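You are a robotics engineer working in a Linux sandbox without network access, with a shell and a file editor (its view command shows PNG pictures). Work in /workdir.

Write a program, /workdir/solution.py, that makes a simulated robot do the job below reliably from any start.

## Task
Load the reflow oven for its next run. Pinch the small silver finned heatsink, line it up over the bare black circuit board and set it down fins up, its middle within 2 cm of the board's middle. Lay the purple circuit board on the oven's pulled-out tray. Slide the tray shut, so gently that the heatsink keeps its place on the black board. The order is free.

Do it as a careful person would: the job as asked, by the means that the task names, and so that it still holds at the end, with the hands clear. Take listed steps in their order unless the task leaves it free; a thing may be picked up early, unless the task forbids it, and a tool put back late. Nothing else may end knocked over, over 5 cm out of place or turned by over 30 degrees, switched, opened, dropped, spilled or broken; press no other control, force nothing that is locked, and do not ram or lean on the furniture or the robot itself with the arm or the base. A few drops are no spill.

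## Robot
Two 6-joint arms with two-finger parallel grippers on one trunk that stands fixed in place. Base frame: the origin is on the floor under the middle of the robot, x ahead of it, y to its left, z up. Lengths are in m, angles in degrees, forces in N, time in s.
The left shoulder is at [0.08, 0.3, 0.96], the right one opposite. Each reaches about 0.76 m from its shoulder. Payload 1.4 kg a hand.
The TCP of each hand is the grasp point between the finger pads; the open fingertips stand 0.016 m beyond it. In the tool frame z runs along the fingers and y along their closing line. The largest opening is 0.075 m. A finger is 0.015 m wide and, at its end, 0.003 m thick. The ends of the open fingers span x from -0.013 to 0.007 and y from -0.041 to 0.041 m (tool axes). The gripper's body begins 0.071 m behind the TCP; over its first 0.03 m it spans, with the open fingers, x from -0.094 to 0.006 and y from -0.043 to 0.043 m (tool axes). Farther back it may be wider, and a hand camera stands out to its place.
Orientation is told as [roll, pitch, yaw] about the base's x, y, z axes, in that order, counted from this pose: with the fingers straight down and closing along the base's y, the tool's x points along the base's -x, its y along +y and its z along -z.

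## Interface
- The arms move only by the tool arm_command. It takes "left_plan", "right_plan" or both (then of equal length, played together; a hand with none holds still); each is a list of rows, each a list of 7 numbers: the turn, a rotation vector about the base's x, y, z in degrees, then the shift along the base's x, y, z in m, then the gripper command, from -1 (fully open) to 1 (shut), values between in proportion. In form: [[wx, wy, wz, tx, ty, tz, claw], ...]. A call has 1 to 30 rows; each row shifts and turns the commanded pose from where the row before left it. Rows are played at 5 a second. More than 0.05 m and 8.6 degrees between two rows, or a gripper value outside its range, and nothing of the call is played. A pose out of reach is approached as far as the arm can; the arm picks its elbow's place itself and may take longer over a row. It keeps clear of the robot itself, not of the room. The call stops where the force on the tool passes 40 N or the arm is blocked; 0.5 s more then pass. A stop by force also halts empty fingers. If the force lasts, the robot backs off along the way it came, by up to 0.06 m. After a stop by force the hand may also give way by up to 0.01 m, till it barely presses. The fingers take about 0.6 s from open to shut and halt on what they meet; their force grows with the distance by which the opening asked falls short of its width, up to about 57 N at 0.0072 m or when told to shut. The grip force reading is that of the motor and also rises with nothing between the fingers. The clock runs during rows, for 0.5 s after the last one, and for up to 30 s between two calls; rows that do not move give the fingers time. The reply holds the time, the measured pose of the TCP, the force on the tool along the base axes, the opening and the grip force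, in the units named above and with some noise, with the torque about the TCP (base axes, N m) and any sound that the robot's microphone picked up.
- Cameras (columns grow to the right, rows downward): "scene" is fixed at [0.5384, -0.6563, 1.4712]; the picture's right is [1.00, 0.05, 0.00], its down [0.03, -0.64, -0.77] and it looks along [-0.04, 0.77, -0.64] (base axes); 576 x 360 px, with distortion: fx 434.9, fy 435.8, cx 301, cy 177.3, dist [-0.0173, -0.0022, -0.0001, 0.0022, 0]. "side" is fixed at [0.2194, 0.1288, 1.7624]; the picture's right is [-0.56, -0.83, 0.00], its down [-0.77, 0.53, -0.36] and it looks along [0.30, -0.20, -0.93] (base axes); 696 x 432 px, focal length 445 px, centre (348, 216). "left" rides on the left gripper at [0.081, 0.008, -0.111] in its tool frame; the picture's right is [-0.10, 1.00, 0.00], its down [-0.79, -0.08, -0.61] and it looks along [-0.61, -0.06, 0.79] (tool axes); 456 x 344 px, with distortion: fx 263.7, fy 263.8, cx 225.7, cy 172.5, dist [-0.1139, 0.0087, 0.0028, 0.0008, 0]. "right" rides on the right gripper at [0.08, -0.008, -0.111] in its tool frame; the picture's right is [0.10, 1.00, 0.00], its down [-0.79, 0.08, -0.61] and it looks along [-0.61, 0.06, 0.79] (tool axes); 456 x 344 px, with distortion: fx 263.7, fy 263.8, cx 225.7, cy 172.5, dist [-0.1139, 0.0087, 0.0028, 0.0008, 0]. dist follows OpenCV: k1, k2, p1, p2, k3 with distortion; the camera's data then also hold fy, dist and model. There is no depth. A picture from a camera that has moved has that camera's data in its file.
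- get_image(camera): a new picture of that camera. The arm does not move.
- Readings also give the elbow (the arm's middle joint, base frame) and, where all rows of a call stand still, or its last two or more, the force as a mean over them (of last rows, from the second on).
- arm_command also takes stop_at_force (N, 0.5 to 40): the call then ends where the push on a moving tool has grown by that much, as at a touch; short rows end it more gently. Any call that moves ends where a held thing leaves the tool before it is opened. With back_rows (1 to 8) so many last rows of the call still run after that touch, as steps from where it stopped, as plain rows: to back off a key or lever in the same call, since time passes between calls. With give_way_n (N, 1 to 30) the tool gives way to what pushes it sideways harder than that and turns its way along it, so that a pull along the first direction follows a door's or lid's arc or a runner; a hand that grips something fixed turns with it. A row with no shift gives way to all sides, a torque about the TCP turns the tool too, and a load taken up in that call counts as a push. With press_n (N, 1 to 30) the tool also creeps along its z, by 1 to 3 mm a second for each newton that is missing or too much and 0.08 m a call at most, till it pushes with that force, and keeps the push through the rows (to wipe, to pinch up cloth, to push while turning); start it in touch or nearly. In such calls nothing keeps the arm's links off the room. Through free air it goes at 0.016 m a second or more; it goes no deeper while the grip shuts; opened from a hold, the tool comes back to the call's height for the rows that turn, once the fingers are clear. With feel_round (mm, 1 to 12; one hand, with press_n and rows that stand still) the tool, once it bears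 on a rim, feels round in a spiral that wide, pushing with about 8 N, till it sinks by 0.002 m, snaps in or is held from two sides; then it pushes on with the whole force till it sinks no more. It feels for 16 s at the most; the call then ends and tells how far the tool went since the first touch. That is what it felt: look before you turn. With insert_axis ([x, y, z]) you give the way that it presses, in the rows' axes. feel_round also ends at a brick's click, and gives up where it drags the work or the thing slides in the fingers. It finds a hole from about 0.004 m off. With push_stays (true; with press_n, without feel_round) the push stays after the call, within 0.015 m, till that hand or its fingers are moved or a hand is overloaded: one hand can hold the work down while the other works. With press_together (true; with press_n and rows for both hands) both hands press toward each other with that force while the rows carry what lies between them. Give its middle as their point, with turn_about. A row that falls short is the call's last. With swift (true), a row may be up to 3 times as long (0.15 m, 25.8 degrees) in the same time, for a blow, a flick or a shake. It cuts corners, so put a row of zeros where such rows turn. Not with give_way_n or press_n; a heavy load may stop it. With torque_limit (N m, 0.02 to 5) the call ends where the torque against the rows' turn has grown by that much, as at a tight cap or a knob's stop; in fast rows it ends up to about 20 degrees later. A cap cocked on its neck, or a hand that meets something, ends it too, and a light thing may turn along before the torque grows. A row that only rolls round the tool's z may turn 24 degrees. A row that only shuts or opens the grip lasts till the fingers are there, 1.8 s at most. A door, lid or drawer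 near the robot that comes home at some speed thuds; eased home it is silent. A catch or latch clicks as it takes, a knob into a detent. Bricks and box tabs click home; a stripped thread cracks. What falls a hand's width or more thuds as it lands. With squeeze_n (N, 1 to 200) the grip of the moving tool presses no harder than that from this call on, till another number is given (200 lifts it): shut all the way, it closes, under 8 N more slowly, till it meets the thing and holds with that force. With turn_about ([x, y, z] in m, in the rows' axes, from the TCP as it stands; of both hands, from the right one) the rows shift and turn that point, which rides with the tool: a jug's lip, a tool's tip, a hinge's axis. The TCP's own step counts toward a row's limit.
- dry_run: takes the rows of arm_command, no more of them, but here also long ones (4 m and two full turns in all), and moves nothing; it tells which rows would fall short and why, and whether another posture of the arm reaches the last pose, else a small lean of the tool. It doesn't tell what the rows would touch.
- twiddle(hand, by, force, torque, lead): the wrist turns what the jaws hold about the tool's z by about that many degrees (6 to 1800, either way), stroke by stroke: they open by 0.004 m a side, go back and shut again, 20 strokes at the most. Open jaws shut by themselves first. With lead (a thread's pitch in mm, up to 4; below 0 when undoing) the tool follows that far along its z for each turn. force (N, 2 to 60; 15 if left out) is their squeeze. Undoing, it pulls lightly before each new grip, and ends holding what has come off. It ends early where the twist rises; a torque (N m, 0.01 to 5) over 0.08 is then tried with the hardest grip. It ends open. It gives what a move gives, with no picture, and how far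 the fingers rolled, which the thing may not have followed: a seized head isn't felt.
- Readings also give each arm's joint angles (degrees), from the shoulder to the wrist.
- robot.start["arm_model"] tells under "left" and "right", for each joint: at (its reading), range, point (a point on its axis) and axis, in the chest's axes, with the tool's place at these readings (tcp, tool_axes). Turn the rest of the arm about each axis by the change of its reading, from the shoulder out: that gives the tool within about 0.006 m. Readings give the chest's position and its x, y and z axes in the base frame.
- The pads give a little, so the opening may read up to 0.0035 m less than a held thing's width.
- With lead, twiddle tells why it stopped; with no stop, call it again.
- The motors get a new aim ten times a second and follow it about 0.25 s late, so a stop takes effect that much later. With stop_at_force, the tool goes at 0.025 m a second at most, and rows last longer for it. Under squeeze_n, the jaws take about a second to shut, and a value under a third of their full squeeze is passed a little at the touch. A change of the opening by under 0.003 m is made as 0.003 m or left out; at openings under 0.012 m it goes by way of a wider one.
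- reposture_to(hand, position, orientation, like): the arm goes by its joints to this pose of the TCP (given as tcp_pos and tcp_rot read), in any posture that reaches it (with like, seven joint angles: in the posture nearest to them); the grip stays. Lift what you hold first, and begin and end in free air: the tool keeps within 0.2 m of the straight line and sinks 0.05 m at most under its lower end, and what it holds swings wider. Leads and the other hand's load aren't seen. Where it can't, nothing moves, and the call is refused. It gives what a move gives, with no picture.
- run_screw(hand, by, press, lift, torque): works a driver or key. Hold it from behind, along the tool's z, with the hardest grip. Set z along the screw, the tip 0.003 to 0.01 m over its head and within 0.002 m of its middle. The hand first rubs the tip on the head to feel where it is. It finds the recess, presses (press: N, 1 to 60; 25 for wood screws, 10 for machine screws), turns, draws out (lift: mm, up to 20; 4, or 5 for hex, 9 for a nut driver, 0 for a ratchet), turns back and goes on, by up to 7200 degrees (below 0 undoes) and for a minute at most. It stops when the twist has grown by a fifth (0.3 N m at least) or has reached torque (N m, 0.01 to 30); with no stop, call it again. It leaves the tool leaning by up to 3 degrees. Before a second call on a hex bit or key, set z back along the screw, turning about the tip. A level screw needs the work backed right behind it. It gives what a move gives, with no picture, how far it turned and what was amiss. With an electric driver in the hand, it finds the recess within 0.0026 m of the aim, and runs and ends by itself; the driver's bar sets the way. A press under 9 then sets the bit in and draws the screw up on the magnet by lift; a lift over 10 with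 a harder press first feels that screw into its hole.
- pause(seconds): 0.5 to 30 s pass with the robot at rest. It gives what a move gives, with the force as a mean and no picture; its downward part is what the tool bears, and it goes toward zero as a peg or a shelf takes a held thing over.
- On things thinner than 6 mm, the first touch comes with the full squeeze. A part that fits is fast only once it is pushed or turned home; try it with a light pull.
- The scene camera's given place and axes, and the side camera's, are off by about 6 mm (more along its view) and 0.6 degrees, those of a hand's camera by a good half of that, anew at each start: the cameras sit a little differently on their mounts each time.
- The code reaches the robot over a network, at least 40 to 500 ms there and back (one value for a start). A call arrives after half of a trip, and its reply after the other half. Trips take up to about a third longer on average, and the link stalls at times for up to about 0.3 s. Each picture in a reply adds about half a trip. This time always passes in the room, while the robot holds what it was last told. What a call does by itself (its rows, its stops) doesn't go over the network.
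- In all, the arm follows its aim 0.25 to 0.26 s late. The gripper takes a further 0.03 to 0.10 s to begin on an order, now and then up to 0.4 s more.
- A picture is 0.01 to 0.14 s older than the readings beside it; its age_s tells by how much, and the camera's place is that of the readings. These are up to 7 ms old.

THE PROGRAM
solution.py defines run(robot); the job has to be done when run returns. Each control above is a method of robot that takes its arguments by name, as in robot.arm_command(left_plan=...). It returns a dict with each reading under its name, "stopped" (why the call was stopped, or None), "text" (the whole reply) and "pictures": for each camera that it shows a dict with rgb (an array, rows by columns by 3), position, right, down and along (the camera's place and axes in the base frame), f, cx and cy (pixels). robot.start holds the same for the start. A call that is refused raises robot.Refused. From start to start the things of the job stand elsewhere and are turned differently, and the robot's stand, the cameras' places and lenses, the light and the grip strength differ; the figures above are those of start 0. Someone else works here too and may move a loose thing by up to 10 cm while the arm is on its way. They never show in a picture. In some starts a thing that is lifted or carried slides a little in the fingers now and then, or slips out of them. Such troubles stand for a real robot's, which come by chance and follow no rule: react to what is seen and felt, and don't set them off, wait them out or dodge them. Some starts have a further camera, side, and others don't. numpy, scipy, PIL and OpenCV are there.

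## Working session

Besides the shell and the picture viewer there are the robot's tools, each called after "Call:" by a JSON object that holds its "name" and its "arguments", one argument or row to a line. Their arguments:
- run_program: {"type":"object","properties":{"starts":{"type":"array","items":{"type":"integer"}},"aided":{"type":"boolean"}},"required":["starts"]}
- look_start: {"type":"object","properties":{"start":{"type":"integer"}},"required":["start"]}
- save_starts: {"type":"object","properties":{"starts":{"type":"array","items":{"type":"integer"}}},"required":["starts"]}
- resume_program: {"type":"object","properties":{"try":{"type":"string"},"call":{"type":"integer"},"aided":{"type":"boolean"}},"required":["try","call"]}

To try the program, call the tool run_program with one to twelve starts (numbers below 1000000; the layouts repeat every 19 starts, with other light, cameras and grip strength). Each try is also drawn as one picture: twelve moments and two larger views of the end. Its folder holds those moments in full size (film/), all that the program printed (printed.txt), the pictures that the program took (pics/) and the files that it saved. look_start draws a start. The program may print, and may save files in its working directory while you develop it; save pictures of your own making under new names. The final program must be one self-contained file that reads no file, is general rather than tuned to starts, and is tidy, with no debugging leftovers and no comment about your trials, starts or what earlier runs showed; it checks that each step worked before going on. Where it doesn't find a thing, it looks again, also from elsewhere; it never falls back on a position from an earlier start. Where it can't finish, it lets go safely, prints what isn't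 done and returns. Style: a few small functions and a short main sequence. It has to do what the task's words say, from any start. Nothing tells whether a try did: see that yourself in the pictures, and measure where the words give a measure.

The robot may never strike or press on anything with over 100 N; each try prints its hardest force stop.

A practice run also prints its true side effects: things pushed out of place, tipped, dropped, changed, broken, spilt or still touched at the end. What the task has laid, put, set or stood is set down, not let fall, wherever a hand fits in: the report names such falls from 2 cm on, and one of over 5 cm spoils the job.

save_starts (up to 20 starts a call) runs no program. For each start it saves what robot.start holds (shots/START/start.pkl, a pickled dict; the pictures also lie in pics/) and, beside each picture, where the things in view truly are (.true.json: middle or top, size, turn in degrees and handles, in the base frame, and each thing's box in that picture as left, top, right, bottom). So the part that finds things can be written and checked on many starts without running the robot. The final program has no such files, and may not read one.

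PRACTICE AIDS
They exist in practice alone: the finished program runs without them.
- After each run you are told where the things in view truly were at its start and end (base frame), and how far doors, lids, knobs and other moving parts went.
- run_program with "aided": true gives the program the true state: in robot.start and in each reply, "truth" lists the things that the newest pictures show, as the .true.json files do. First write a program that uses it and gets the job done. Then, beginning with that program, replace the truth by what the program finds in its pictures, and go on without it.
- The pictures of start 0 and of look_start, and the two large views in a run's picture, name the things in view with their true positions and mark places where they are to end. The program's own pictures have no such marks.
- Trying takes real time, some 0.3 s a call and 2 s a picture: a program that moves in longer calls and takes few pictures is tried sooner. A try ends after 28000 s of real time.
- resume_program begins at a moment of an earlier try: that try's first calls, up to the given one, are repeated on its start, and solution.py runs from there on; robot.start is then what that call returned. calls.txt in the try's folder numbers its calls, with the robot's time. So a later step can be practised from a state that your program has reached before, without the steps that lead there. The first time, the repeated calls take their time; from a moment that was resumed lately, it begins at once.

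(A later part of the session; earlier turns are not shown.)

```bash
cd /workdir; python3 -c "
import pickle,json,glob
import numpy as np
for s in range(20):
    d=pickle.load(open(f'shots/{s}/start.pkl','rb'))
    th={}
    for f in glob.glob(f'shots/{s}/pics/*.true.json'):
        for t in json.load(open(f))['things']: th[t['name']]=t
    print(s, list(d['pictures']), d['left_tcp_pos'], d['right_tcp_pos'], d['chest position'])
    for c in ('scene','side'):
        if c in d['pictures']: p=d['pictures'][c]; print('   ',c,p['position'],p['along'],p['f'],p['rgb'].shape)
    for n in ['heatsink','bare bus board','lighting board','reflow oven tray','reflow oven drawer']:
        t=th.get(n)
        print('   ',n,{k:v for k,v in t.items() if k not in('name','box','moves','tilt')} if t else None)
    print('    others', [n for n in th if n not in ['heatsink','bare bus board','lighting board','reflow oven tray','reflow oven drawer']])
"; python3 -c "import numpy,scipy,cv2,PIL;print(numpy.__version__,scipy.__version__,cv2.__version__,PIL.__version__)"; python3 -c "import matplotlib"; python3 -c "import torch";  python3 -c "import sklearn"; free -g
```

```text
0 ['scene', 'right', 'left', 'side'] [0.3964, 0.2999, 0.8851] [0.3938, -0.2992, 0.8843] [-0.0002, -0.0001, 0.9601]
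    scene [ 0.5384 -0.6563  1.4712] [-0.0401  0.7675 -0.6398] 434.9 (360, 576, 3)
    side [0.2194 0.1288 1.7624] [ 0.2954 -0.2011 -0.934 ] 445.4 (432, 696, 3)
    heatsink {'centre': [0.617, -0.248, 0.861], 'size': [0.05, 0.04, 0.022], 'yaw': 110.0, 'foot_top_z': [0.85, 0.872]}
    bare bus board {'centre': [0.683, -0.096, 0.887], 'size': [0.09, 0.06, 0.002], 'yaw': 153.0, 'foot_top_z': [0.886, 0.888]}
    lighting board {'centre': [0.479, 0.145, 0.857], 'size': [0.09, 0.06, 0.014], 'yaw': -171.0, 'foot_top_z': [0.85, 0.864]}
    reflow oven tray {'top': [0.64, -0.05, 0.886], 'size': [0.24, 0.14], 'yaw': -90.0}
    reflow oven drawer {'centre': [0.595, -0.05, 0.899], 'handles': [[0.488, -0.05, 0.9]], 'axis': [-1.0, 0.0, 0.0], 'now': 0.2, 'shut_open': [0.0, 0.2]}
    others ['stencil printer lid', 'stencil squeegee', 'inspection microscope  switch', 'inspection microscope save button', 'reflow oven power switch', 'reflow oven start button', 'inspection microscope']
1 ['scene', 'right', 'left', 'side'] [0.3058, 0.3009, 0.8844] [0.3964, -0.3016, 0.8843] [0.0001, -0.0, 0.9601]
    scene [0.4288 0.8076 1.9278] [-0.0192 -0.5795 -0.8148] 489.2 (360, 576, 3)
    side [0.66   0.1507 1.8021] [-0.3577 -0.0935 -0.9292] 568.1 (432, 696, 3)
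    heatsink {'centre': [0.414, -0.088, 0.861], 'size': [0.05, 0.04, 0.022], 'yaw': 65.0, 'foot_top_z': [0.85, 0.872]}
    bare bus board {'centre': [0.549, 0.042, 0.887], 'size': [0.09, 0.06, 0.002], 'yaw': -84.0, 'foot_top_z': [0.886, 0.888]}
    lighting board {'centre': [0.484, 0.361, 0.857], 'size': [0.09, 0.06, 0.014], 'yaw': -165.0, 'foot_top_z': [0.85, 0.864]}
    reflow oven tray {'top': [0.54, 0.15, 0.886], 'size': [0.24, 0.14], 'yaw': -90.0}
    reflow oven drawer {'centre': [0.495, 0.15, 0.899], 'handles': [[0.388, 0.15, 0.9]], 'axis': [-1.0, 0.0, 0.0], 'now': 0.2, 'shut_open': [0.0, 0.2]}
    others ['inspection microscope save button', 'inspection microscope  switch', 'crimper lever', 'inspection microscope', 'stencil printer lid', 'microscope head', 'reflow oven start button', 'microscope focus dial', 'stencil squeegee', 'reflow oven power switch']
2 ['scene', 'right', 'left', 'side'] [0.3973, 0.3011, 0.885] [0.3977, -0.3009, 0.8845] [-0.0002, -0.0001, 0.9601]
    scene [ 0.7526 -0.4199  1.6018] [-0.3928  0.5053 -0.7684] 379.1 (360, 576, 3)
    side [ 0.2123 -0.1839  1.7626] [ 0.2288  0.2612 -0.9378] 534.8 (432, 696, 3)
    heatsink {'centre': [0.584, -0.181, 0.861], 'size': [0.05, 0.04, 0.022], 'yaw': 63.0, 'foot_top_z': [0.85, 0.872]}
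    bare bus board {'centre': [0.609, 0.025, 0.887], 'size': [0.09, 0.06, 0.002], 'yaw': 119.0, 'foot_top_z': [0.886, 0.888]}
    lighting board {'centre': [0.437, 0.262, 0.857], 'size': [0.09, 0.06, 0.014], 'yaw': 112.0, 'foot_top_z': [0.85, 0.864]}
    reflow oven tray {'top': [0.59, 0.0, 0.886], 'size': [0.24, 0.14], 'yaw': -90.0}
    reflow oven drawer {'centre': [0.545, 0.0, 0.899], 'handles': [[0.438, 0.0, 0.9]], 'axis': [-1.0, 0.0, 0.0], 'now': 0.2, 'shut_open': [0.0, 0.2]}
    others ['stencil printer lid', 'inspection microscope  switch', 'stencil squeegee', 'inspection microscope save button', 'reflow oven power switch', 'inspection microscope', 'reflow oven start button', 'microscope head']
3 ['scene', 'right', 'left', 'side'] [0.3987, 0.299, 0.8843] [0.3241, -0.5397, 0.8858] [0.0, 0.0001, 0.9599]
    scene [ 0.8734 -0.526   1.6844] [-0.5211  0.4475 -0.7267] 455.0 (360, 576, 3)
    side [0.4287 0.1367 1.8815] [ 0.0189 -0.2167 -0.9761] 443.7 (432, 696, 3)
    heatsink {'centre': [0.455, -0.339, 0.861], 'size': [0.05, 0.04, 0.022], 'yaw': 133.0, 'foot_top_z': [0.85, 0.872]}
    bare bus board {'centre': [0.577, 0.017, 0.887], 'size': [0.09, 0.06, 0.002], 'yaw': 112.0, 'foot_top_z': [0.886, 0.888]}
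    lighting board {'centre': [0.433, 0.238, 0.857], 'size': [0.09, 0.06, 0.014], 'yaw': -47.0, 'foot_top_z': [0.85, 0.864]}
    reflow oven tray {'top': [0.59, 0.0, 0.886], 'size': [0.24, 0.14], 'yaw': -90.0}
    reflow oven drawer {'centre': [0.545, 0.0, 0.899], 'handles': [[0.438, 0.0, 0.9]], 'axis': [-1.0, 0.0, 0.0], 'now': 0.2, 'shut_open': [0.0, 0.2]}
    others ['stencil printer lid', 'stencil squeegee', 'crimper lever', 'inspection microscope save button', 'inspection microscope  switch', 'silicone mat']
4 ['scene', 'right', 'left', 'side'] [0.3985, 0.3014, 0.8865] [0.3031, -0.3012, 0.8845] [-0.0001, -0.0, 0.9598]
    scene [ 0.6771 -0.6368  1.4212] [-0.4501  0.6984 -0.5565] 441.5 (360, 576, 3)
    side [ 0.3382 -0.1361  1.8427] [ 0.0323  0.2097 -0.9772] 440.5 (432, 696, 3)
    heatsink {'centre': [0.406, -0.256, 0.861], 'size': [0.05, 0.04, 0.022], 'yaw': -10.0, 'foot_top_z': [0.85, 0.872]}
    bare bus board {'centre': [0.496, 0.116, 0.887], 'size': [0.09, 0.06, 0.002], 'yaw': -49.0, 'foot_top_z': [0.886, 0.888]}
    lighting board {'centre': [0.444, 0.306, 0.857], 'size': [0.09, 0.06, 0.014], 'yaw': -104.0, 'foot_top_z': [0.85, 0.864]}
    reflow oven tray {'top': [0.49, 0.1, 0.886], 'size': [0.24, 0.14], 'yaw': -90.0}
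    reflow oven drawer {'centre': [0.445, 0.1, 0.899], 'handles': [[0.338, 0.1, 0.9]], 'axis': [-1.0, 0.0, 0.0], 'now': 0.2, 'shut_open': [0.0, 0.2]}
    others ['stencil printer lid', 'inspection microscope save button', 'inspection microscope  switch', 'stencil squeegee', 'crimper lever', 'reflow oven start button', 'inspection microscope', 'reflow oven power switch', 'microscope head', 'reflow oven']
5 ['scene', 'right', 'left', 'side'] [0.3923, 0.3009, 0.8904] [0.2969, -0.5642, 0.8869] [0.0001, -0.0001, 0.9599]
    scene [0.4036 0.518  1.6944] [ 0.0999 -0.6685 -0.7369] 437.8 (360, 576, 3)
    side [0.8777 0.2112 2.2037] [-0.3157 -0.2462 -0.9164] 593.5 (432, 696, 3)
    heatsink {'centre': [0.594, -0.4, 0.861], 'size': [0.05, 0.04, 0.022], 'yaw': -85.0, 'foot_top_z': [0.85, 0.872]}
    bare bus board {'centre': [0.633, -0.056, 0.887], 'size': [0.09, 0.06, 0.002], 'yaw': 158.0, 'foot_top_z': [0.886, 0.888]}
    lighting board {'centre': [0.568, 0.14, 0.857], 'size': [0.09, 0.06, 0.014], 'yaw': -139.0, 'foot_top_z': [0.85, 0.864]}
    reflow oven tray {'top': [0.59, -0.05, 0.886], 'size': [0.24, 0.14], 'yaw': -90.0}
    reflow oven drawer {'centre': [0.545, -0.05, 0.899], 'handles': [[0.438, -0.05, 0.9]], 'axis': [-1.0, 0.0, 0.0], 'now': 0.2, 'shut_open': [0.0, 0.2]}
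    others ['stencil printer lid', 'stencil squeegee', 'crimper lever', 'inspection microscope save button', 'inspection microscope  switch']
6 ['scene', 'right', 'left', 'side'] [0.3969, 0.2999, 0.8846] [0.3194, -0.5466, 0.8857] [-0.0001, -0.0001, 0.96]
    scene [ 0.7219 -0.5409  1.7498] [-0.307   0.4722 -0.8263] 376.9 (360, 576, 3)
    side [0.703  0.0844 1.847 ] [-0.3222 -0.1662 -0.932 ] 593.5 (432, 696, 3)
    heatsink {'centre': [0.571, -0.347, 0.861], 'size': [0.05, 0.04, 0.022], 'yaw': 16.0, 'foot_top_z': [0.85, 0.872]}
    bare bus board {'centre': [0.614, -0.011, 0.887], 'size': [0.09, 0.06, 0.002], 'yaw': 158.0, 'foot_top_z': [0.886, 0.888]}
    lighting board {'centre': [0.433, 0.207, 0.857], 'size': [0.09, 0.06, 0.014], 'yaw': 158.0, 'foot_top_z': [0.85, 0.864]}
    reflow oven tray {'top': [0.59, 0.0, 0.886], 'size': [0.24, 0.14], 'yaw': -90.0}
    reflow oven drawer {'centre': [0.545, 0.0, 0.899], 'handles': [[0.438, 0.0, 0.9]], 'axis': [-1.0, 0.0, 0.0], 'now': 0.2, 'shut_open': [0.0, 0.2]}
    others ['stencil printer lid', 'stencil squeegee', 'inspection microscope save button', 'inspection microscope  switch']
7 ['scene', 'right', 'left', 'side'] [0.3987, 0.2972, 0.8861] [0.2736, -0.46, 0.8837] [0.0, 0.0, 0.96]
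    scene [0.6398 0.5697 1.6466] [-0.1827 -0.6212 -0.7621] 358.2 (360, 576, 3)
    side [ 0.6823 -0.157   1.8817] [-0.2562  0.1147 -0.9598] 593.5 (432, 696, 3)
    heatsink {'centre': [0.45, -0.327, 0.861], 'size': [0.05, 0.04, 0.022], 'yaw': 17.0, 'foot_top_z': [0.85, 0.872]}
    bare bus board {'centre': [0.559, 0.056, 0.887], 'size': [0.09, 0.06, 0.002], 'yaw': -3.0, 'foot_top_z': [0.886, 0.888]}
    lighting board {'centre': [0.46, 0.316, 0.857], 'size': [0.09, 0.06, 0.014], 'yaw': -91.0, 'foot_top_z': [0.85, 0.864]}
    reflow oven tray {'top': [0.59, 0.05, 0.886], 'size': [0.24, 0.14], 'yaw': -90.0}
    reflow oven drawer {'centre': [0.545, 0.05, 0.899], 'handles': [[0.438, 0.05, 0.9]], 'axis': [-1.0, 0.0, 0.0], 'now': 0.2, 'shut_open': [0.0, 0.2]}
    others ['stencil printer lid', 'stencil squeegee', 'crimper lever', 'reflow oven start button', 'inspection microscope  switch']
8 ['scene', 'right', 'left', 'side'] [0.3934, 0.2975, 0.8875] [0.3965, -0.3036, 0.8843] [-0.0001, -0.0, 0.96]
    scene [ 0.8471 -0.8051  1.6929] [-0.3684  0.6748 -0.6395] 489.2 (360, 576, 3)
    side [ 0.5116 -0.0759  1.7904] [-0.1615  0.0793 -0.9837] 519.0 (432, 696, 3)
    heatsink {'centre': [0.506, -0.25, 0.861], 'size': [0.05, 0.04, 0.022], 'yaw': -113.0, 'foot_top_z': [0.85, 0.872]}
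    bare bus board {'centre': [0.503, -0.073, 0.887], 'size': [0.09, 0.06, 0.002], 'yaw': 100.0, 'foot_top_z': [0.886, 0.888]}
    lighting board {'centre': [0.501, 0.2, 0.857], 'size': [0.09, 0.06, 0.014], 'yaw': 84.0, 'foot_top_z': [0.85, 0.864]}
    reflow oven tray {'top': [0.54, -0.05, 0.886], 'size': [0.24, 0.14], 'yaw': -90.0}
    reflow oven drawer {'centre': [0.495, -0.05, 0.899], 'handles': [[0.388, -0.05, 0.9]], 'axis': [-1.0, 0.0, 0.0], 'now': 0.2, 'shut_open': [0.0, 0.2]}
    others ['stencil printer lid', 'inspection microscope  switch', 'stencil squeegee', 'inspection microscope save button', 'reflow oven power switch', 'reflow oven start button', 'inspection microscope', 'microscope head', 'encoder board']
9 ['scene', 'right', 'left', 'side'] [0.3978, 0.2998, 0.8862] [0.2974, -0.5637, 0.8885] [-0.0001, -0.0, 0.96]
    scene [ 0.8273 -0.6814  1.6364] [-0.4471  0.6096 -0.6546] 489.2 (360, 576, 3)
    side [0.5423 0.2088 1.8635] [-0.0918 -0.3135 -0.9451] 568.2 (432, 696, 3)
    heatsink {'centre': [0.44, -0.281, 0.861], 'size': [0.05, 0.04, 0.022], 'yaw': -166.0, 'foot_top_z': [0.85, 0.872]}
    bare bus board {'centre': [0.563, -0.163, 0.887], 'size': [0.09, 0.06, 0.002], 'yaw': -145.0, 'foot_top_z': [0.886, 0.888]}
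    lighting board {'centre': [0.456, 0.197, 0.857], 'size': [0.09, 0.06, 0.014], 'yaw': 117.0, 'foot_top_z': [0.85, 0.864]}
    reflow oven tray {'top': [0.59, -0.05, 0.886], 'size': [0.24, 0.14], 'yaw': -90.0}
    reflow oven drawer {'centre': [0.545, -0.05, 0.899], 'handles': [[0.438, -0.05, 0.9]], 'axis': [-1.0, 0.0, 0.0], 'now': 0.2, 'shut_open': [0.0, 0.2]}
    others ['stencil printer lid', 'stencil squeegee', 'inspection microscope save button', 'inspection microscope  switch', 'encoder board']
10 ['scene', 'right', 'left', 'side'] [0.3972, 0.2999, 0.8859] [0.3976, -0.2995, 0.8844] [-0.0001, 0.0, 0.96]
    scene [ 0.6088 -0.6671  1.4229] [-0.1465  0.801  -0.5805] 402.5 (360, 576, 3)
    side [ 0.3892 -0.0843  1.8131] [ 0.0168  0.1102 -0.9938] 437.1 (432, 696, 3)
    heatsink {'centre': [0.556, -0.255, 0.861], 'size': [0.05, 0.04, 0.022], 'yaw': 103.0, 'foot_top_z': [0.85, 0.872]}
    bare bus board {'centre': [0.601, -0.031, 0.887], 'size': [0.09, 0.06, 0.002], 'yaw': 129.0, 'foot_top_z': [0.886, 0.888]}
    lighting board {'centre': [0.47, 0.25, 0.857], 'size': [0.09, 0.06, 0.014], 'yaw': 3.0, 'foot_top_z': [0.85, 0.864]}
    reflow oven tray {'top': [0.59, 0.0, 0.886], 'size': [0.24, 0.14], 'yaw': -90.0}
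    reflow oven drawer {'centre': [0.545, 0.0, 0.899], 'handles': [[0.438, 0.0, 0.9]], 'axis': [-1.0, 0.0, 0.0], 'now': 0.2, 'shut_open': [0.0, 0.2]}
    others ['stencil printer lid', 'inspection microscope  switch', 'stencil squeegee', 'inspection microscope save button', 'reflow oven power switch', 'inspection microscope', 'reflow oven start button', 'microscope head']
11 ['scene', 'right', 'left', 'side'] [0.3972, 0.3034, 0.8855] [0.2931, -0.5672, 0.8866] [0.0, -0.0001, 0.9601]
    scene [0.5591 0.6284 1.581 ] [-0.0293 -0.7445 -0.667 ] 392.9 (360, 576, 3)
    side [ 0.52   -0.0339  1.962 ] [-0.0705 -0.0672 -0.9952] 455.0 (432, 696, 3)
    heatsink {'centre': [0.549, -0.414, 0.861], 'size': [0.05, 0.04, 0.022], 'yaw': 106.0, 'foot_top_z': [0.85, 0.872]}
    bare bus board {'centre': [0.625, -0.15, 0.887], 'size': [0.09, 0.06, 0.002], 'yaw': -168.0, 'foot_top_z': [0.886, 0.888]}
    lighting board {'centre': [0.608, 0.201, 0.857], 'size': [0.09, 0.06, 0.014], 'yaw': 154.0, 'foot_top_z': [0.85, 0.864]}
    reflow oven tray {'top': [0.64, -0.05, 0.886], 'size': [0.24, 0.14], 'yaw': -90.0}
    reflow oven drawer {'centre': [0.595, -0.05, 0.899], 'handles': [[0.488, -0.05, 0.9]], 'axis': [-1.0, 0.0, 0.0], 'now': 0.2, 'shut_open': [0.0, 0.2]}
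    others ['stencil printer lid', 'stencil squeegee', 'crimper lever', 'inspection microscope save button']
12 ['scene', 'right', 'left', 'side'] [0.3066, 0.2998, 0.8847] [0.3983, -0.303, 0.8845] [0.0, -0.0001, 0.9599]
    scene [0.5204 0.735  1.5062] [-0.0755 -0.7532 -0.6535] 365.1 (360, 576, 3)
    side [0.4542 0.2329 1.8456] [ 3.000e-04 -2.128e-01 -9.771e-01] 422.6 (432, 696, 3)
    heatsink {'centre': [0.458, -0.236, 0.861], 'size': [0.05, 0.04, 0.022], 'yaw': -23.0, 'foot_top_z': [0.85, 0.872]}
    bare bus board {'centre': [0.636, -0.014, 0.887], 'size': [0.09, 0.06, 0.002], 'yaw': 101.0, 'foot_top_z': [0.886, 0.888]}
    lighting board {'centre': [0.57, 0.345, 0.857], 'size': [0.09, 0.06, 0.014], 'yaw': -48.0, 'foot_top_z': [0.85, 0.864]}
    reflow oven tray {'top': [0.59, 0.1, 0.886], 'size': [0.24, 0.14], 'yaw': -90.0}
    reflow oven drawer {'centre': [0.545, 0.1, 0.899], 'handles': [[0.438, 0.1, 0.9]], 'axis': [-1.0, 0.0, 0.0], 'now': 0.2, 'shut_open': [0.0, 0.2]}
    others ['inspection microscope save button', 'inspection microscope  switch', 'crimper lever', 'stencil printer lid', 'inspection microscope', 'microscope head', 'reflow oven power switch', 'stencil squeegee']
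13 ['scene', 'right', 'left', 'side'] [0.397, 0.2973, 0.8855] [0.3357, -0.5266, 0.8865] [0.0001, -0.0001, 0.9599]
    scene [ 0.7957 -1.1072  1.734 ] [-0.2685  0.7714 -0.5769] 489.2 (360, 576, 3)
    side [ 0.7126 -0.2454  1.8927] [-0.2739  0.2096 -0.9386] 591.0 (432, 696, 3)
    heatsink {'centre': [0.513, -0.324, 0.861], 'size': [0.05, 0.04, 0.022], 'yaw': -30.0, 'foot_top_z': [0.85, 0.872]}
    bare bus board {'centre': [0.677, 0.024, 0.887], 'size': [0.09, 0.06, 0.002], 'yaw': -117.0, 'foot_top_z': [0.886, 0.888]}
    lighting board {'centre': [0.604, 0.242, 0.857], 'size': [0.09, 0.06, 0.014], 'yaw': -59.0, 'foot_top_z': [0.85, 0.864]}
    reflow oven tray {'top': [0.64, 0.05, 0.886], 'size': [0.24, 0.14], 'yaw': -90.0}
    reflow oven drawer {'centre': [0.595, 0.05, 0.899], 'handles': [[0.488, 0.05, 0.9]], 'axis': [-1.0, 0.0, 0.0], 'now': 0.2, 'shut_open': [0.0, 0.2]}
    others ['stencil printer lid', 'crimper lever', 'stencil squeegee', 'inspection microscope save button', 'silicone mat']
14 ['scene', 'right', 'left', 'side'] [0.396, 0.2988, 0.8874] [0.3214, -0.5411, 0.886] [0.0001, -0.0001, 0.9599]
    scene [0.7265 0.7283 1.5016] [-0.3657 -0.7077 -0.6045] 409.3 (360, 576, 3)
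    side [0.5909 0.206  2.3018] [-0.0764 -0.1799 -0.9807] 585.1 (432, 696, 3)
    heatsink {'centre': [0.561, -0.361, 0.861], 'size': [0.05, 0.04, 0.022], 'yaw': -53.0, 'foot_top_z': [0.85, 0.872]}
    bare bus board {'centre': [0.604, -0.112, 0.887], 'size': [0.09, 0.06, 0.002], 'yaw': 96.0, 'foot_top_z': [0.886, 0.888]}
    lighting board {'centre': [0.479, 0.372, 0.857], 'size': [0.09, 0.06, 0.014], 'yaw': -171.0, 'foot_top_z': [0.85, 0.864]}
    reflow oven tray {'top': [0.64, 0.0, 0.886], 'size': [0.24, 0.14], 'yaw': -90.0}
    reflow oven drawer {'centre': [0.595, 0.0, 0.899], 'handles': [[0.488, 0.0, 0.9]], 'axis': [-1.0, 0.0, 0.0], 'now': 0.2, 'shut_open': [0.0, 0.2]}
    others ['stencil printer lid', 'stencil squeegee', 'crimper lever', 'inspection microscope save button']
15 ['scene', 'right', 'left', 'side'] [0.3961, 0.3029, 0.8859] [0.2694, -0.4665, 0.8831] [0.0001, -0.0, 0.9599]
    scene [ 0.6763 -0.7805  1.4891] [-0.3155  0.7455 -0.5871] 445.5 (360, 576, 3)
    side [ 0.42   -0.1581  1.8981] [ 0.0079  0.1444 -0.9895] 504.8 (432, 696, 3)
    heatsink {'centre': [0.486, -0.289, 0.861], 'size': [0.05, 0.04, 0.022], 'yaw': 70.0, 'foot_top_z': [0.85, 0.872]}
    bare bus board {'centre': [0.622, 0.044, 0.887], 'size': [0.09, 0.06, 0.002], 'yaw': -78.0, 'foot_top_z': [0.886, 0.888]}
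    lighting board {'centre': [0.424, 0.201, 0.857], 'size': [0.09, 0.06, 0.014], 'yaw': 62.0, 'foot_top_z': [0.85, 0.864]}
    reflow oven tray {'top': [0.59, 0.05, 0.886], 'size': [0.24, 0.14], 'yaw': -90.0}
    reflow oven drawer {'centre': [0.545, 0.05, 0.899], 'handles': [[0.438, 0.05, 0.9]], 'axis': [-1.0, 0.0, 0.0], 'now': 0.2, 'shut_open': [0.0, 0.2]}
    others ['stencil printer lid', 'stencil squeegee', 'crimper lever', 'inspection microscope save button', 'reflow oven start button', 'inspection microscope  switch']
16 ['scene', 'right', 'left', 'side'] [0.3054, 0.2979, 0.8845] [0.398, -0.2972, 0.884] [-0.0001, 0.0002, 0.9599]
    scene [0.816  0.9393 1.704 ] [-0.3233 -0.7129 -0.6222] 489.2 (360, 576, 3)
    side [0.5739 0.2114 1.8258] [-0.2152 -0.214  -0.9528] 451.1 (432, 696, 3)
    heatsink {'centre': [0.461, -0.176, 0.861], 'size': [0.05, 0.04, 0.022], 'yaw': 149.0, 'foot_top_z': [0.85, 0.872]}
    bare bus board {'centre': [0.511, 0.115, 0.887], 'size': [0.09, 0.06, 0.002], 'yaw': -132.0, 'foot_top_z': [0.886, 0.888]}
    lighting board {'centre': [0.492, 0.362, 0.857], 'size': [0.09, 0.06, 0.014], 'yaw': 135.0, 'foot_top_z': [0.85, 0.864]}
    reflow oven tray {'top': [0.54, 0.15, 0.886], 'size': [0.24, 0.14], 'yaw': -90.0}
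    reflow oven drawer {'centre': [0.495, 0.15, 0.899], 'handles': [[0.388, 0.15, 0.9]], 'axis': [-1.0, 0.0, 0.0], 'now': 0.2, 'shut_open': [0.0, 0.2]}
    others ['inspection microscope save button', 'inspection microscope  switch', 'crimper lever', 'inspection microscope', 'stencil printer lid', 'microscope head', 'reflow oven start button', 'reflow oven power switch']
17 ['scene', 'right', 'left', 'side'] [0.3049, 0.2981, 0.8875] [0.3984, -0.3008, 0.8845] [0.0001, 0.0001, 0.9599]
    scene [0.7642 0.8435 1.8248] [-0.3431 -0.617  -0.7082] 489.2 (360, 576, 3)
    side [ 0.4826 -0.1366  1.83  ] [-0.2116  0.2286 -0.9502] 568.3 (432, 696, 3)
    heatsink {'centre': [0.37, -0.155, 0.861], 'size': [0.05, 0.04, 0.022], 'yaw': -123.0, 'foot_top_z': [0.85, 0.872]}
    bare bus board {'centre': [0.556, 0.098, 0.887], 'size': [0.09, 0.06, 0.002], 'yaw': 11.0, 'foot_top_z': [0.886, 0.888]}
    lighting board {'centre': [0.448, 0.368, 0.857], 'size': [0.09, 0.06, 0.014], 'yaw': -113.0, 'foot_top_z': [0.85, 0.864]}
    reflow oven tray {'top': [0.54, 0.15, 0.886], 'size': [0.24, 0.14], 'yaw': -90.0}
    reflow oven drawer {'centre': [0.495, 0.15, 0.899], 'handles': [[0.388, 0.15, 0.9]], 'axis': [-1.0, 0.0, 0.0], 'now': 0.2, 'shut_open': [0.0, 0.2]}
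    others ['crimper lever', 'inspection microscope', 'stencil printer lid', 'microscope head', 'reflow oven start button', 'reflow oven power switch', 'stencil squeegee']
18 ['scene', 'right', 'left', 'side'] [0.3982, 0.2981, 0.8856] [0.3972, -0.2995, 0.8841] [-0.0001, -0.0, 0.9602]
    scene [0.7911 0.5016 1.4696] [-0.4877 -0.632  -0.6023] 489.2 (360, 576, 3)
    side [ 0.4729 -0.0045  1.7914] [-0.0643 -0.062  -0.996 ] 588.6 (432, 696, 3)
    heatsink {'centre': [0.558, -0.192, 0.861], 'size': [0.05, 0.04, 0.022], 'yaw': 97.0, 'foot_top_z': [0.85, 0.872]}
    bare bus board {'centre': [0.582, -0.026, 0.887], 'size': [0.09, 0.06, 0.002], 'yaw': -154.0, 'foot_top_z': [0.886, 0.888]}
    lighting board {'centre': [0.42, 0.102, 0.857], 'size': [0.09, 0.06, 0.014], 'yaw': 109.0, 'foot_top_z': [0.85, 0.864]}
    reflow oven tray {'top': [0.59, 0.0, 0.886], 'size': [0.24, 0.14], 'yaw': -90.0}
    reflow oven drawer {'centre': [0.545, 0.0, 0.899], 'handles': [[0.438, 0.0, 0.9]], 'axis': [-1.0, 0.0, 0.0], 'now': 0.2, 'shut_open': [0.0, 0.2]}
    others ['stencil printer lid', 'inspection microscope  switch', 'stencil squeegee', 'inspection microscope save button', 'reflow oven power switch', 'inspection microscope', 'reflow oven start button', 'crimper lever', 'microscope head']
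19 ['scene', 'right', 'left', 'side'] [0.3961, 0.2966, 0.8851] [0.3934, -0.3002, 0.8841] [-0.0, -0.0002, 0.96]
    scene [ 0.4733 -0.5824  1.5657] [ 0.0234  0.6728 -0.7394] 433.9 (360, 576, 3)
    side [0.659  0.2628 1.752 ] [-0.2763 -0.3647 -0.8892] 593.5 (432, 696, 3)
    heatsink {'centre': [0.617, -0.248, 0.861], 'size': [0.05, 0.04, 0.022], 'yaw': 110.0, 'foot_top_z': [0.85, 0.872]}
    bare bus board {'centre': [0.683, -0.096, 0.887], 'size': [0.09, 0.06, 0.002], 'yaw': 153.0, 'foot_top_z': [0.886, 0.888]}
    lighting board {'centre': [0.479, 0.145, 0.857], 'size': [0.09, 0.06, 0.014], 'yaw': -171.0, 'foot_top_z': [0.85, 0.864]}
    reflow oven tray {'top': [0.64, -0.05, 0.886], 'size': [0.24, 0.14], 'yaw': -90.0}
    reflow oven drawer {'centre': [0.595, -0.05, 0.899], 'handles': [[0.488, -0.05, 0.9]], 'axis': [-1.0, 0.0, 0.0], 'now': 0.2, 'shut_open': [0.0, 0.2]}
    others ['stencil printer lid', 'stencil squeegee', 'inspection microscope  switch', 'inspection microscope save button', 'reflow oven power switch', 'reflow oven start button', 'inspection microscope']
2.3.5 1.16.1 4.12.0 12.3.0
               total        used        free      shared  buff/cache   available
Mem:               3           0           3           0           0           3
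Swap:              0           0           0Traceback (most recent call last):
  File "<string>", line 1, in <module>
    import matplotlib
ModuleNotFoundError: No module named 'matplotlib'
Traceback (most recent call last):
  File "<string>", line 1, in <module>
    import torch
ModuleNotFoundError: No module named 'torch'
Traceback (most recent call last):
  File "<string>", line 1, in <module>
    import sklearn
ModuleNotFoundError: No module named 'sklearn'
```

```bash
cd /workdir; mkdir -p dev view; python3 -c "
from PIL import Image, ImageDraw
import pickle
for cam,cols in (('scene',3),('side',3)):
  ims=[]
  for s in range(20):
    d=pickle.load(open(f'shots/{s}/start.pkl','rb'))
    if cam in d['pictures']:
        im=Image.fromarray(d['pictures'][cam]['rgb']); ImageDraw.Draw(im).text((5,5),str(s),fill=(255,0,0)); ims.append(im)
  w,h=max(i.size[0] for i in ims),max(i.size[1] for i in ims)
  for k in range(0,len(ims),9):
    M=Image.new('RGB',(w*cols,h*3))
    for i,im in enumerate(ims[k:k+9]): M.paste(im,((i%cols)*w,(i//cols)*h))
    M.save(f'view/{cam}_{k//9}.png')
"; ls view
```

```text
scene_0.png
scene_1.png
scene_2.png
side_0.png
side_1.png
side_2.png
```

View /workdir/view/scene_0.png

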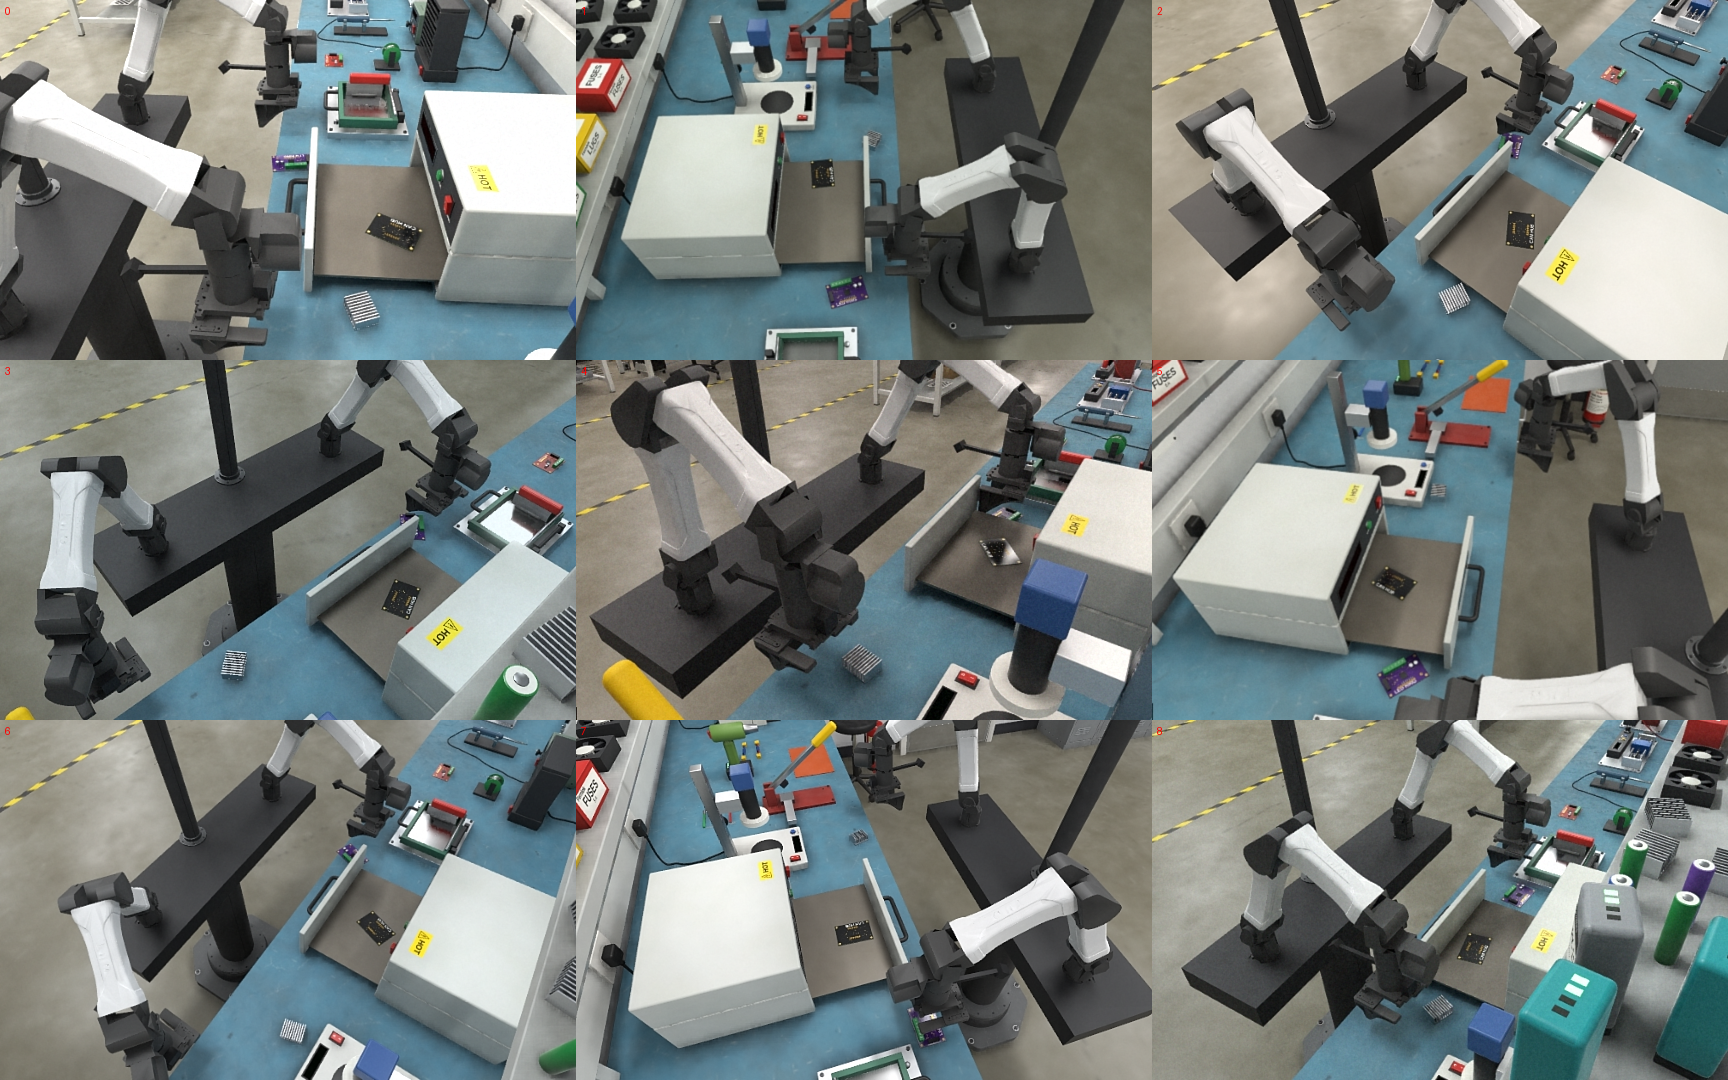

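View /workdir/view/scene_1.png

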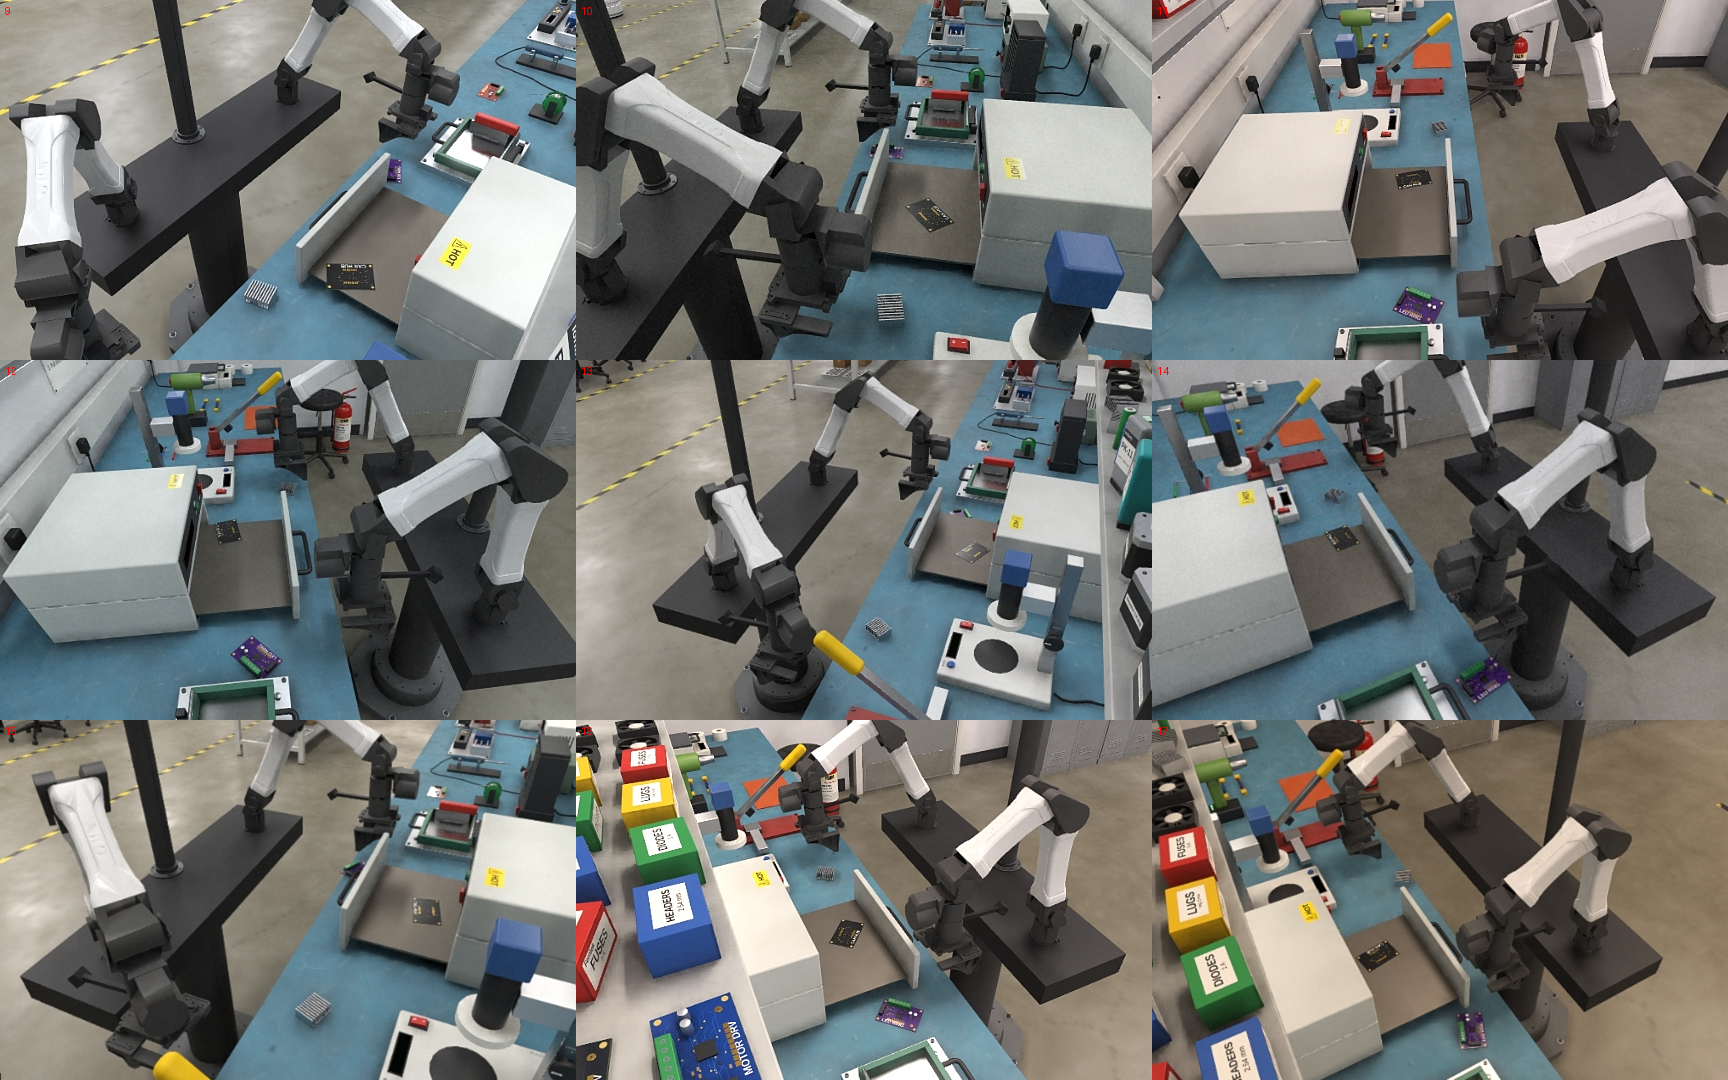

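View /workdir/view/side_0.png

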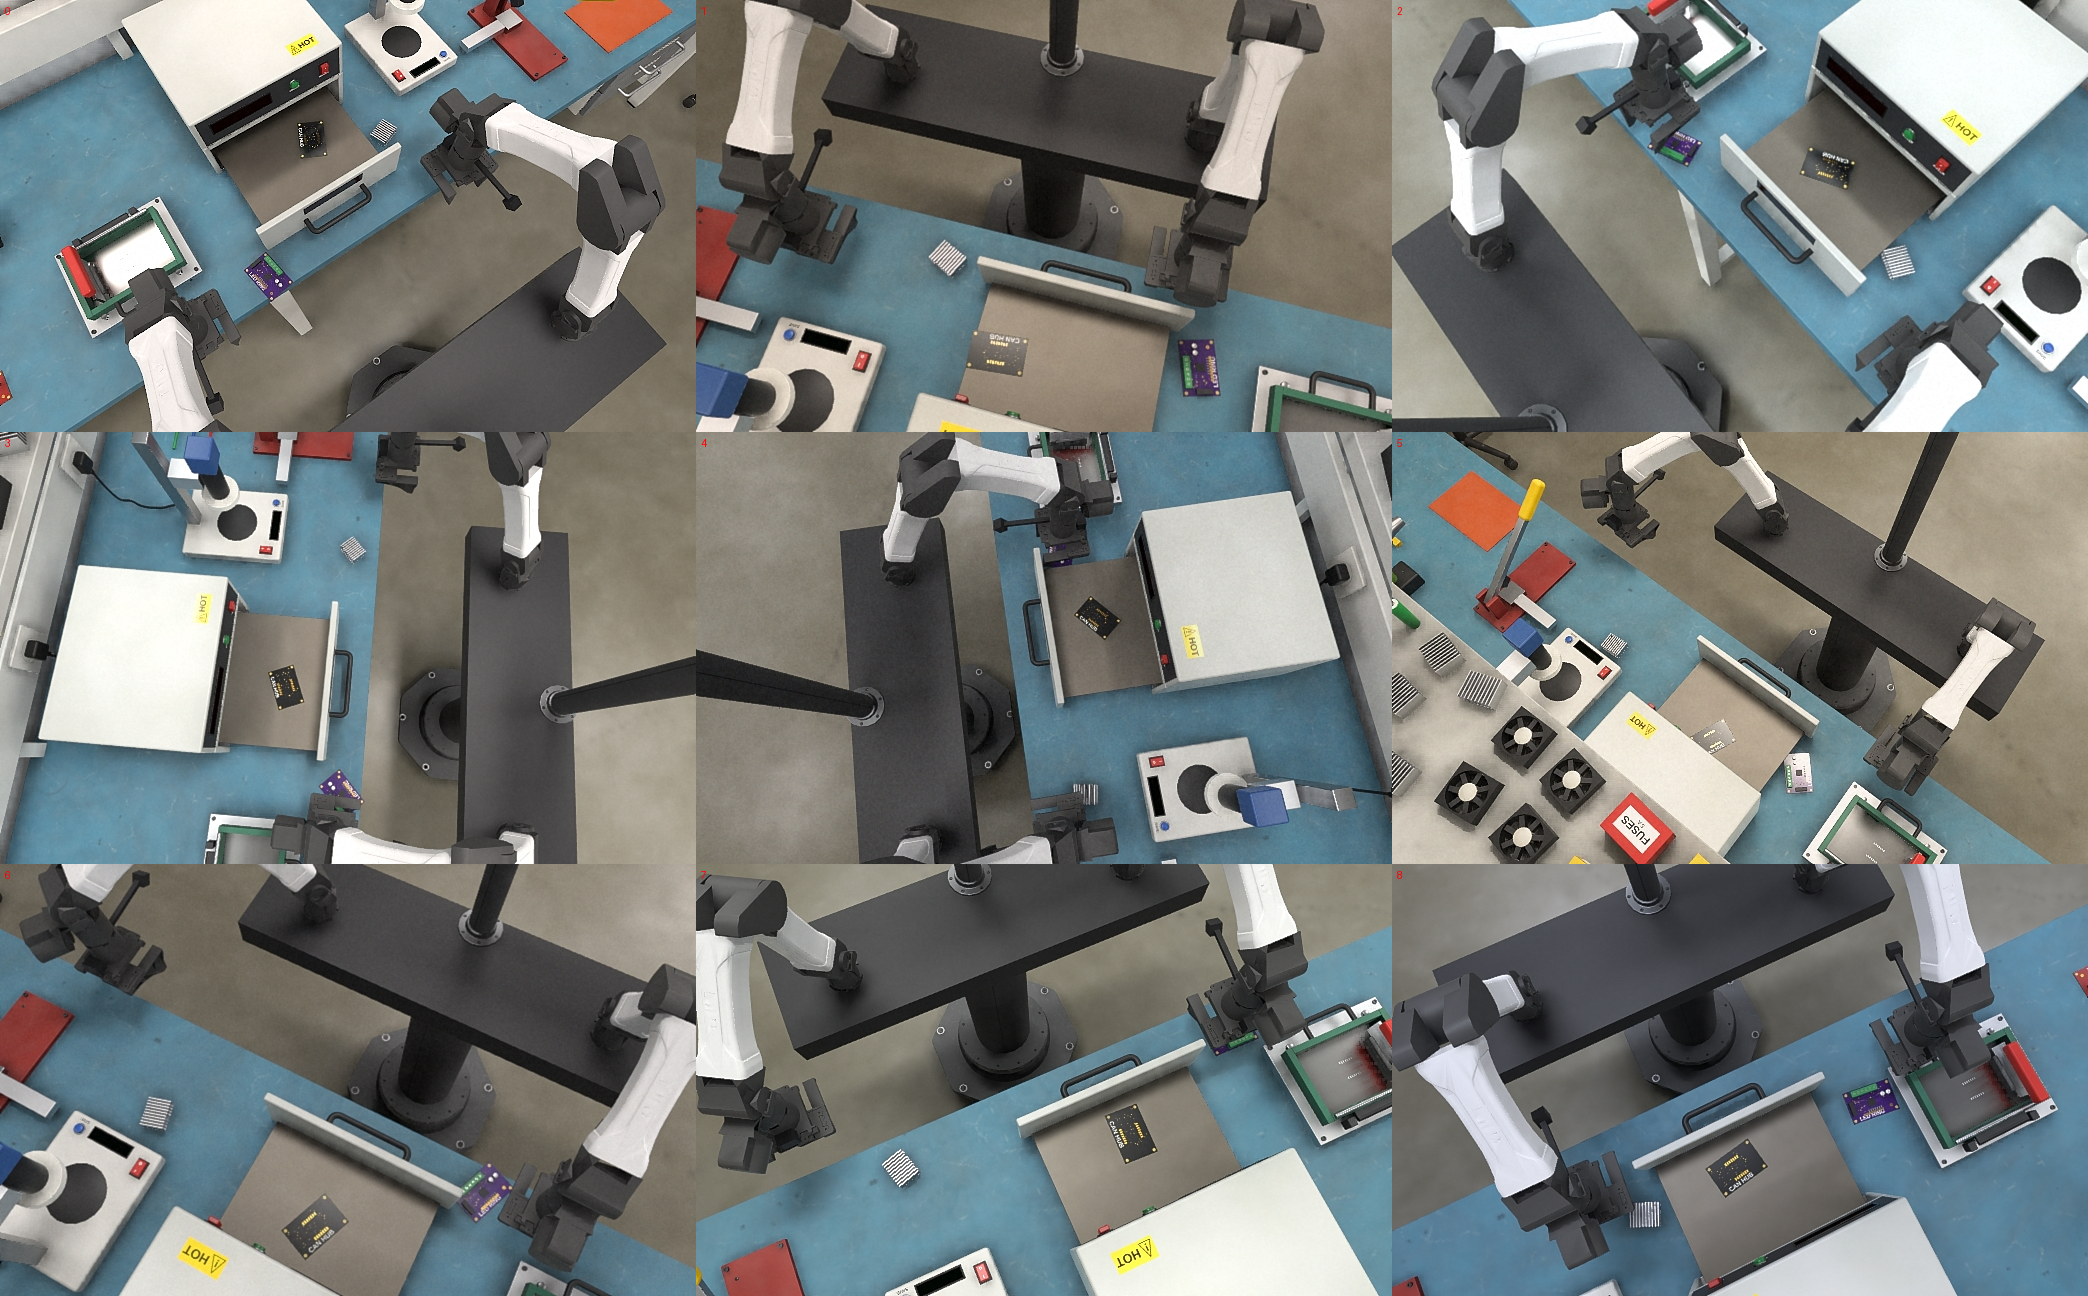

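```bash
cd /workdir; cat > dev/lib.py <<'EOF'
import pickle, json, glob, numpy as np, cv2
from PIL import Image, ImageDraw
def load(s):
    d=pickle.load(open(f'/workdir/shots/{s}/start.pkl','rb'))
    th={}
    for f in glob.glob(f'/workdir/shots/{s}/pics/*.true.json'):
        for t in json.load(open(f))['things']: th[t['name']]=t
    return d,th
def proj(p,P):
    P=np.asarray(P,float); R=np.array([p['right'],p['down'],p['along']]); q=(P-np.array(p['position']))@R.T
    x=q[...,0]/q[...,2]; y=q[...,1]/q[...,2]
    k1,k2,p1,p2,k3=p.get('dist',[0]*5); r2=x*x+y*y; g=1+r2*(k1+r2*(k2+r2*k3))
    xd=x*g+2*p1*x*y+p2*(r2+2*x*x); yd=y*g+p1*(r2+2*y*y)+2*p2*x*y
    return np.stack([p['cx']+p['f']*xd,p['cy']+p.get('fy',p['f'])*yd],-1)
def ray(p,uv):
    K=np.array([[p['f'],0,p['cx']],[0,p.get('fy',p['f']),p['cy']],[0,0,1]])
    n=cv2.undistortPoints(np.array(uv,float).reshape(-1,1,2),K,np.array(p.get('dist',[0.]*5),float)).reshape(-1,2)
    R=np.array([p['right'],p['down'],p['along']]); d=np.c_[n,np.ones(len(n))]@R
    return d/np.linalg.norm(d,axis=1,keepdims=True)
def onz(p,uv,z):
    d=ray(p,uv); o=np.array(p['position']); return o+d*((z-o[2])/d[:,2:3])
def rect(p,c,z,half=(0.06,0.06),res=0.0005,yaw=0):
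    a=np.arange(-half[0],half[0],res); b=np.arange(-half[1],half[1],res)
    A,B=np.meshgrid(a,-b); cs,sn=np.cos(np.radians(yaw)),np.sin(np.radians(yaw))
    P=np.stack([c[0]+A*cs-B*sn,c[1]+A*sn+B*cs,np.full_like(A,z)],-1)
    uv=proj(p,P).astype(np.float32)
    return cv2.remap(p['rgb'],uv[...,0],uv[...,1],cv2.INTER_CUBIC)
def tile(ims,cols):
    h=max(i.shape[0] for i in ims); w=max(i.shape[1] for i in ims); rows=(len(ims)+cols-1)//cols
    M=np.zeros((rows*h,cols*w,3),np.uint8)
    for k,i in enumerate(ims):
        if i.ndim==2: i=np.dstack([i]*3)
        M[(k//cols)*h:(k//cols)*h+i.shape[0],(k%cols)*w:(k%cols)*w+i.shape[1]]=i
    return M
def save(n,im): Image.fromarray(im).save('/workdir/view/'+n+'.png')
def label(im,t):
    im=np.ascontiguousarray(im); cv2.putText(im,str(t),(3,14),0,0.5,(255,0,0),1,cv2.LINE_AA); return im
def box_edges(lo,hi):
    c=np.array([[x,y,z] for x in (lo[0],hi[0]) for y in (lo[1],hi[1]) for z in (lo[2],hi[2])])
    return [(c[i],c[j]) for i in range(8) for j in range(i) if bin(i^j).count('1')==1]
def draw_edges(im,p,edges,sc=1,col=(255,0,0),off=(0,0)):
    for a,b in edges:
        uv=(proj(p,np.linspace(a,b,8))+0.5-np.array(off))*sc-0.5
        cv2.polylines(im,[np.round(uv*16).astype(np.int32)],False,col,1,cv2.LINE_AA,4)
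EOF
python3 -c "
import sys; sys.path.insert(0,'dev')
from lib import *
ims=[]
for s,c in ((0,'side'),(0,'scene'),(2,'side'),(11,'scene')):
    d,th=load(s); p=d['pictures'][c]; t=np.array(th['reflow oven tray']['top'])
    u=proj(p,t+[0.05,0,0.03]).astype(int); x0=max(0,u[0]-140); y0=max(0,u[1]-115)
    ims.append(cv2.resize(p['rgb'][y0:y0+230,x0:x0+280],None,fx=3,fy=3,interpolation=cv2.INTER_CUBIC)); print(s,c,x0,y0,t)
save('a',tile(ims,2))
"
```

```text
0 side 154 29 [ 0.64  -0.05   0.886]
0 scene 258 86 [ 0.64  -0.05   0.886]
2 side 322 44 [0.59  0.    0.886]
11 scene 95 81 [ 0.64  -0.05   0.886]
```

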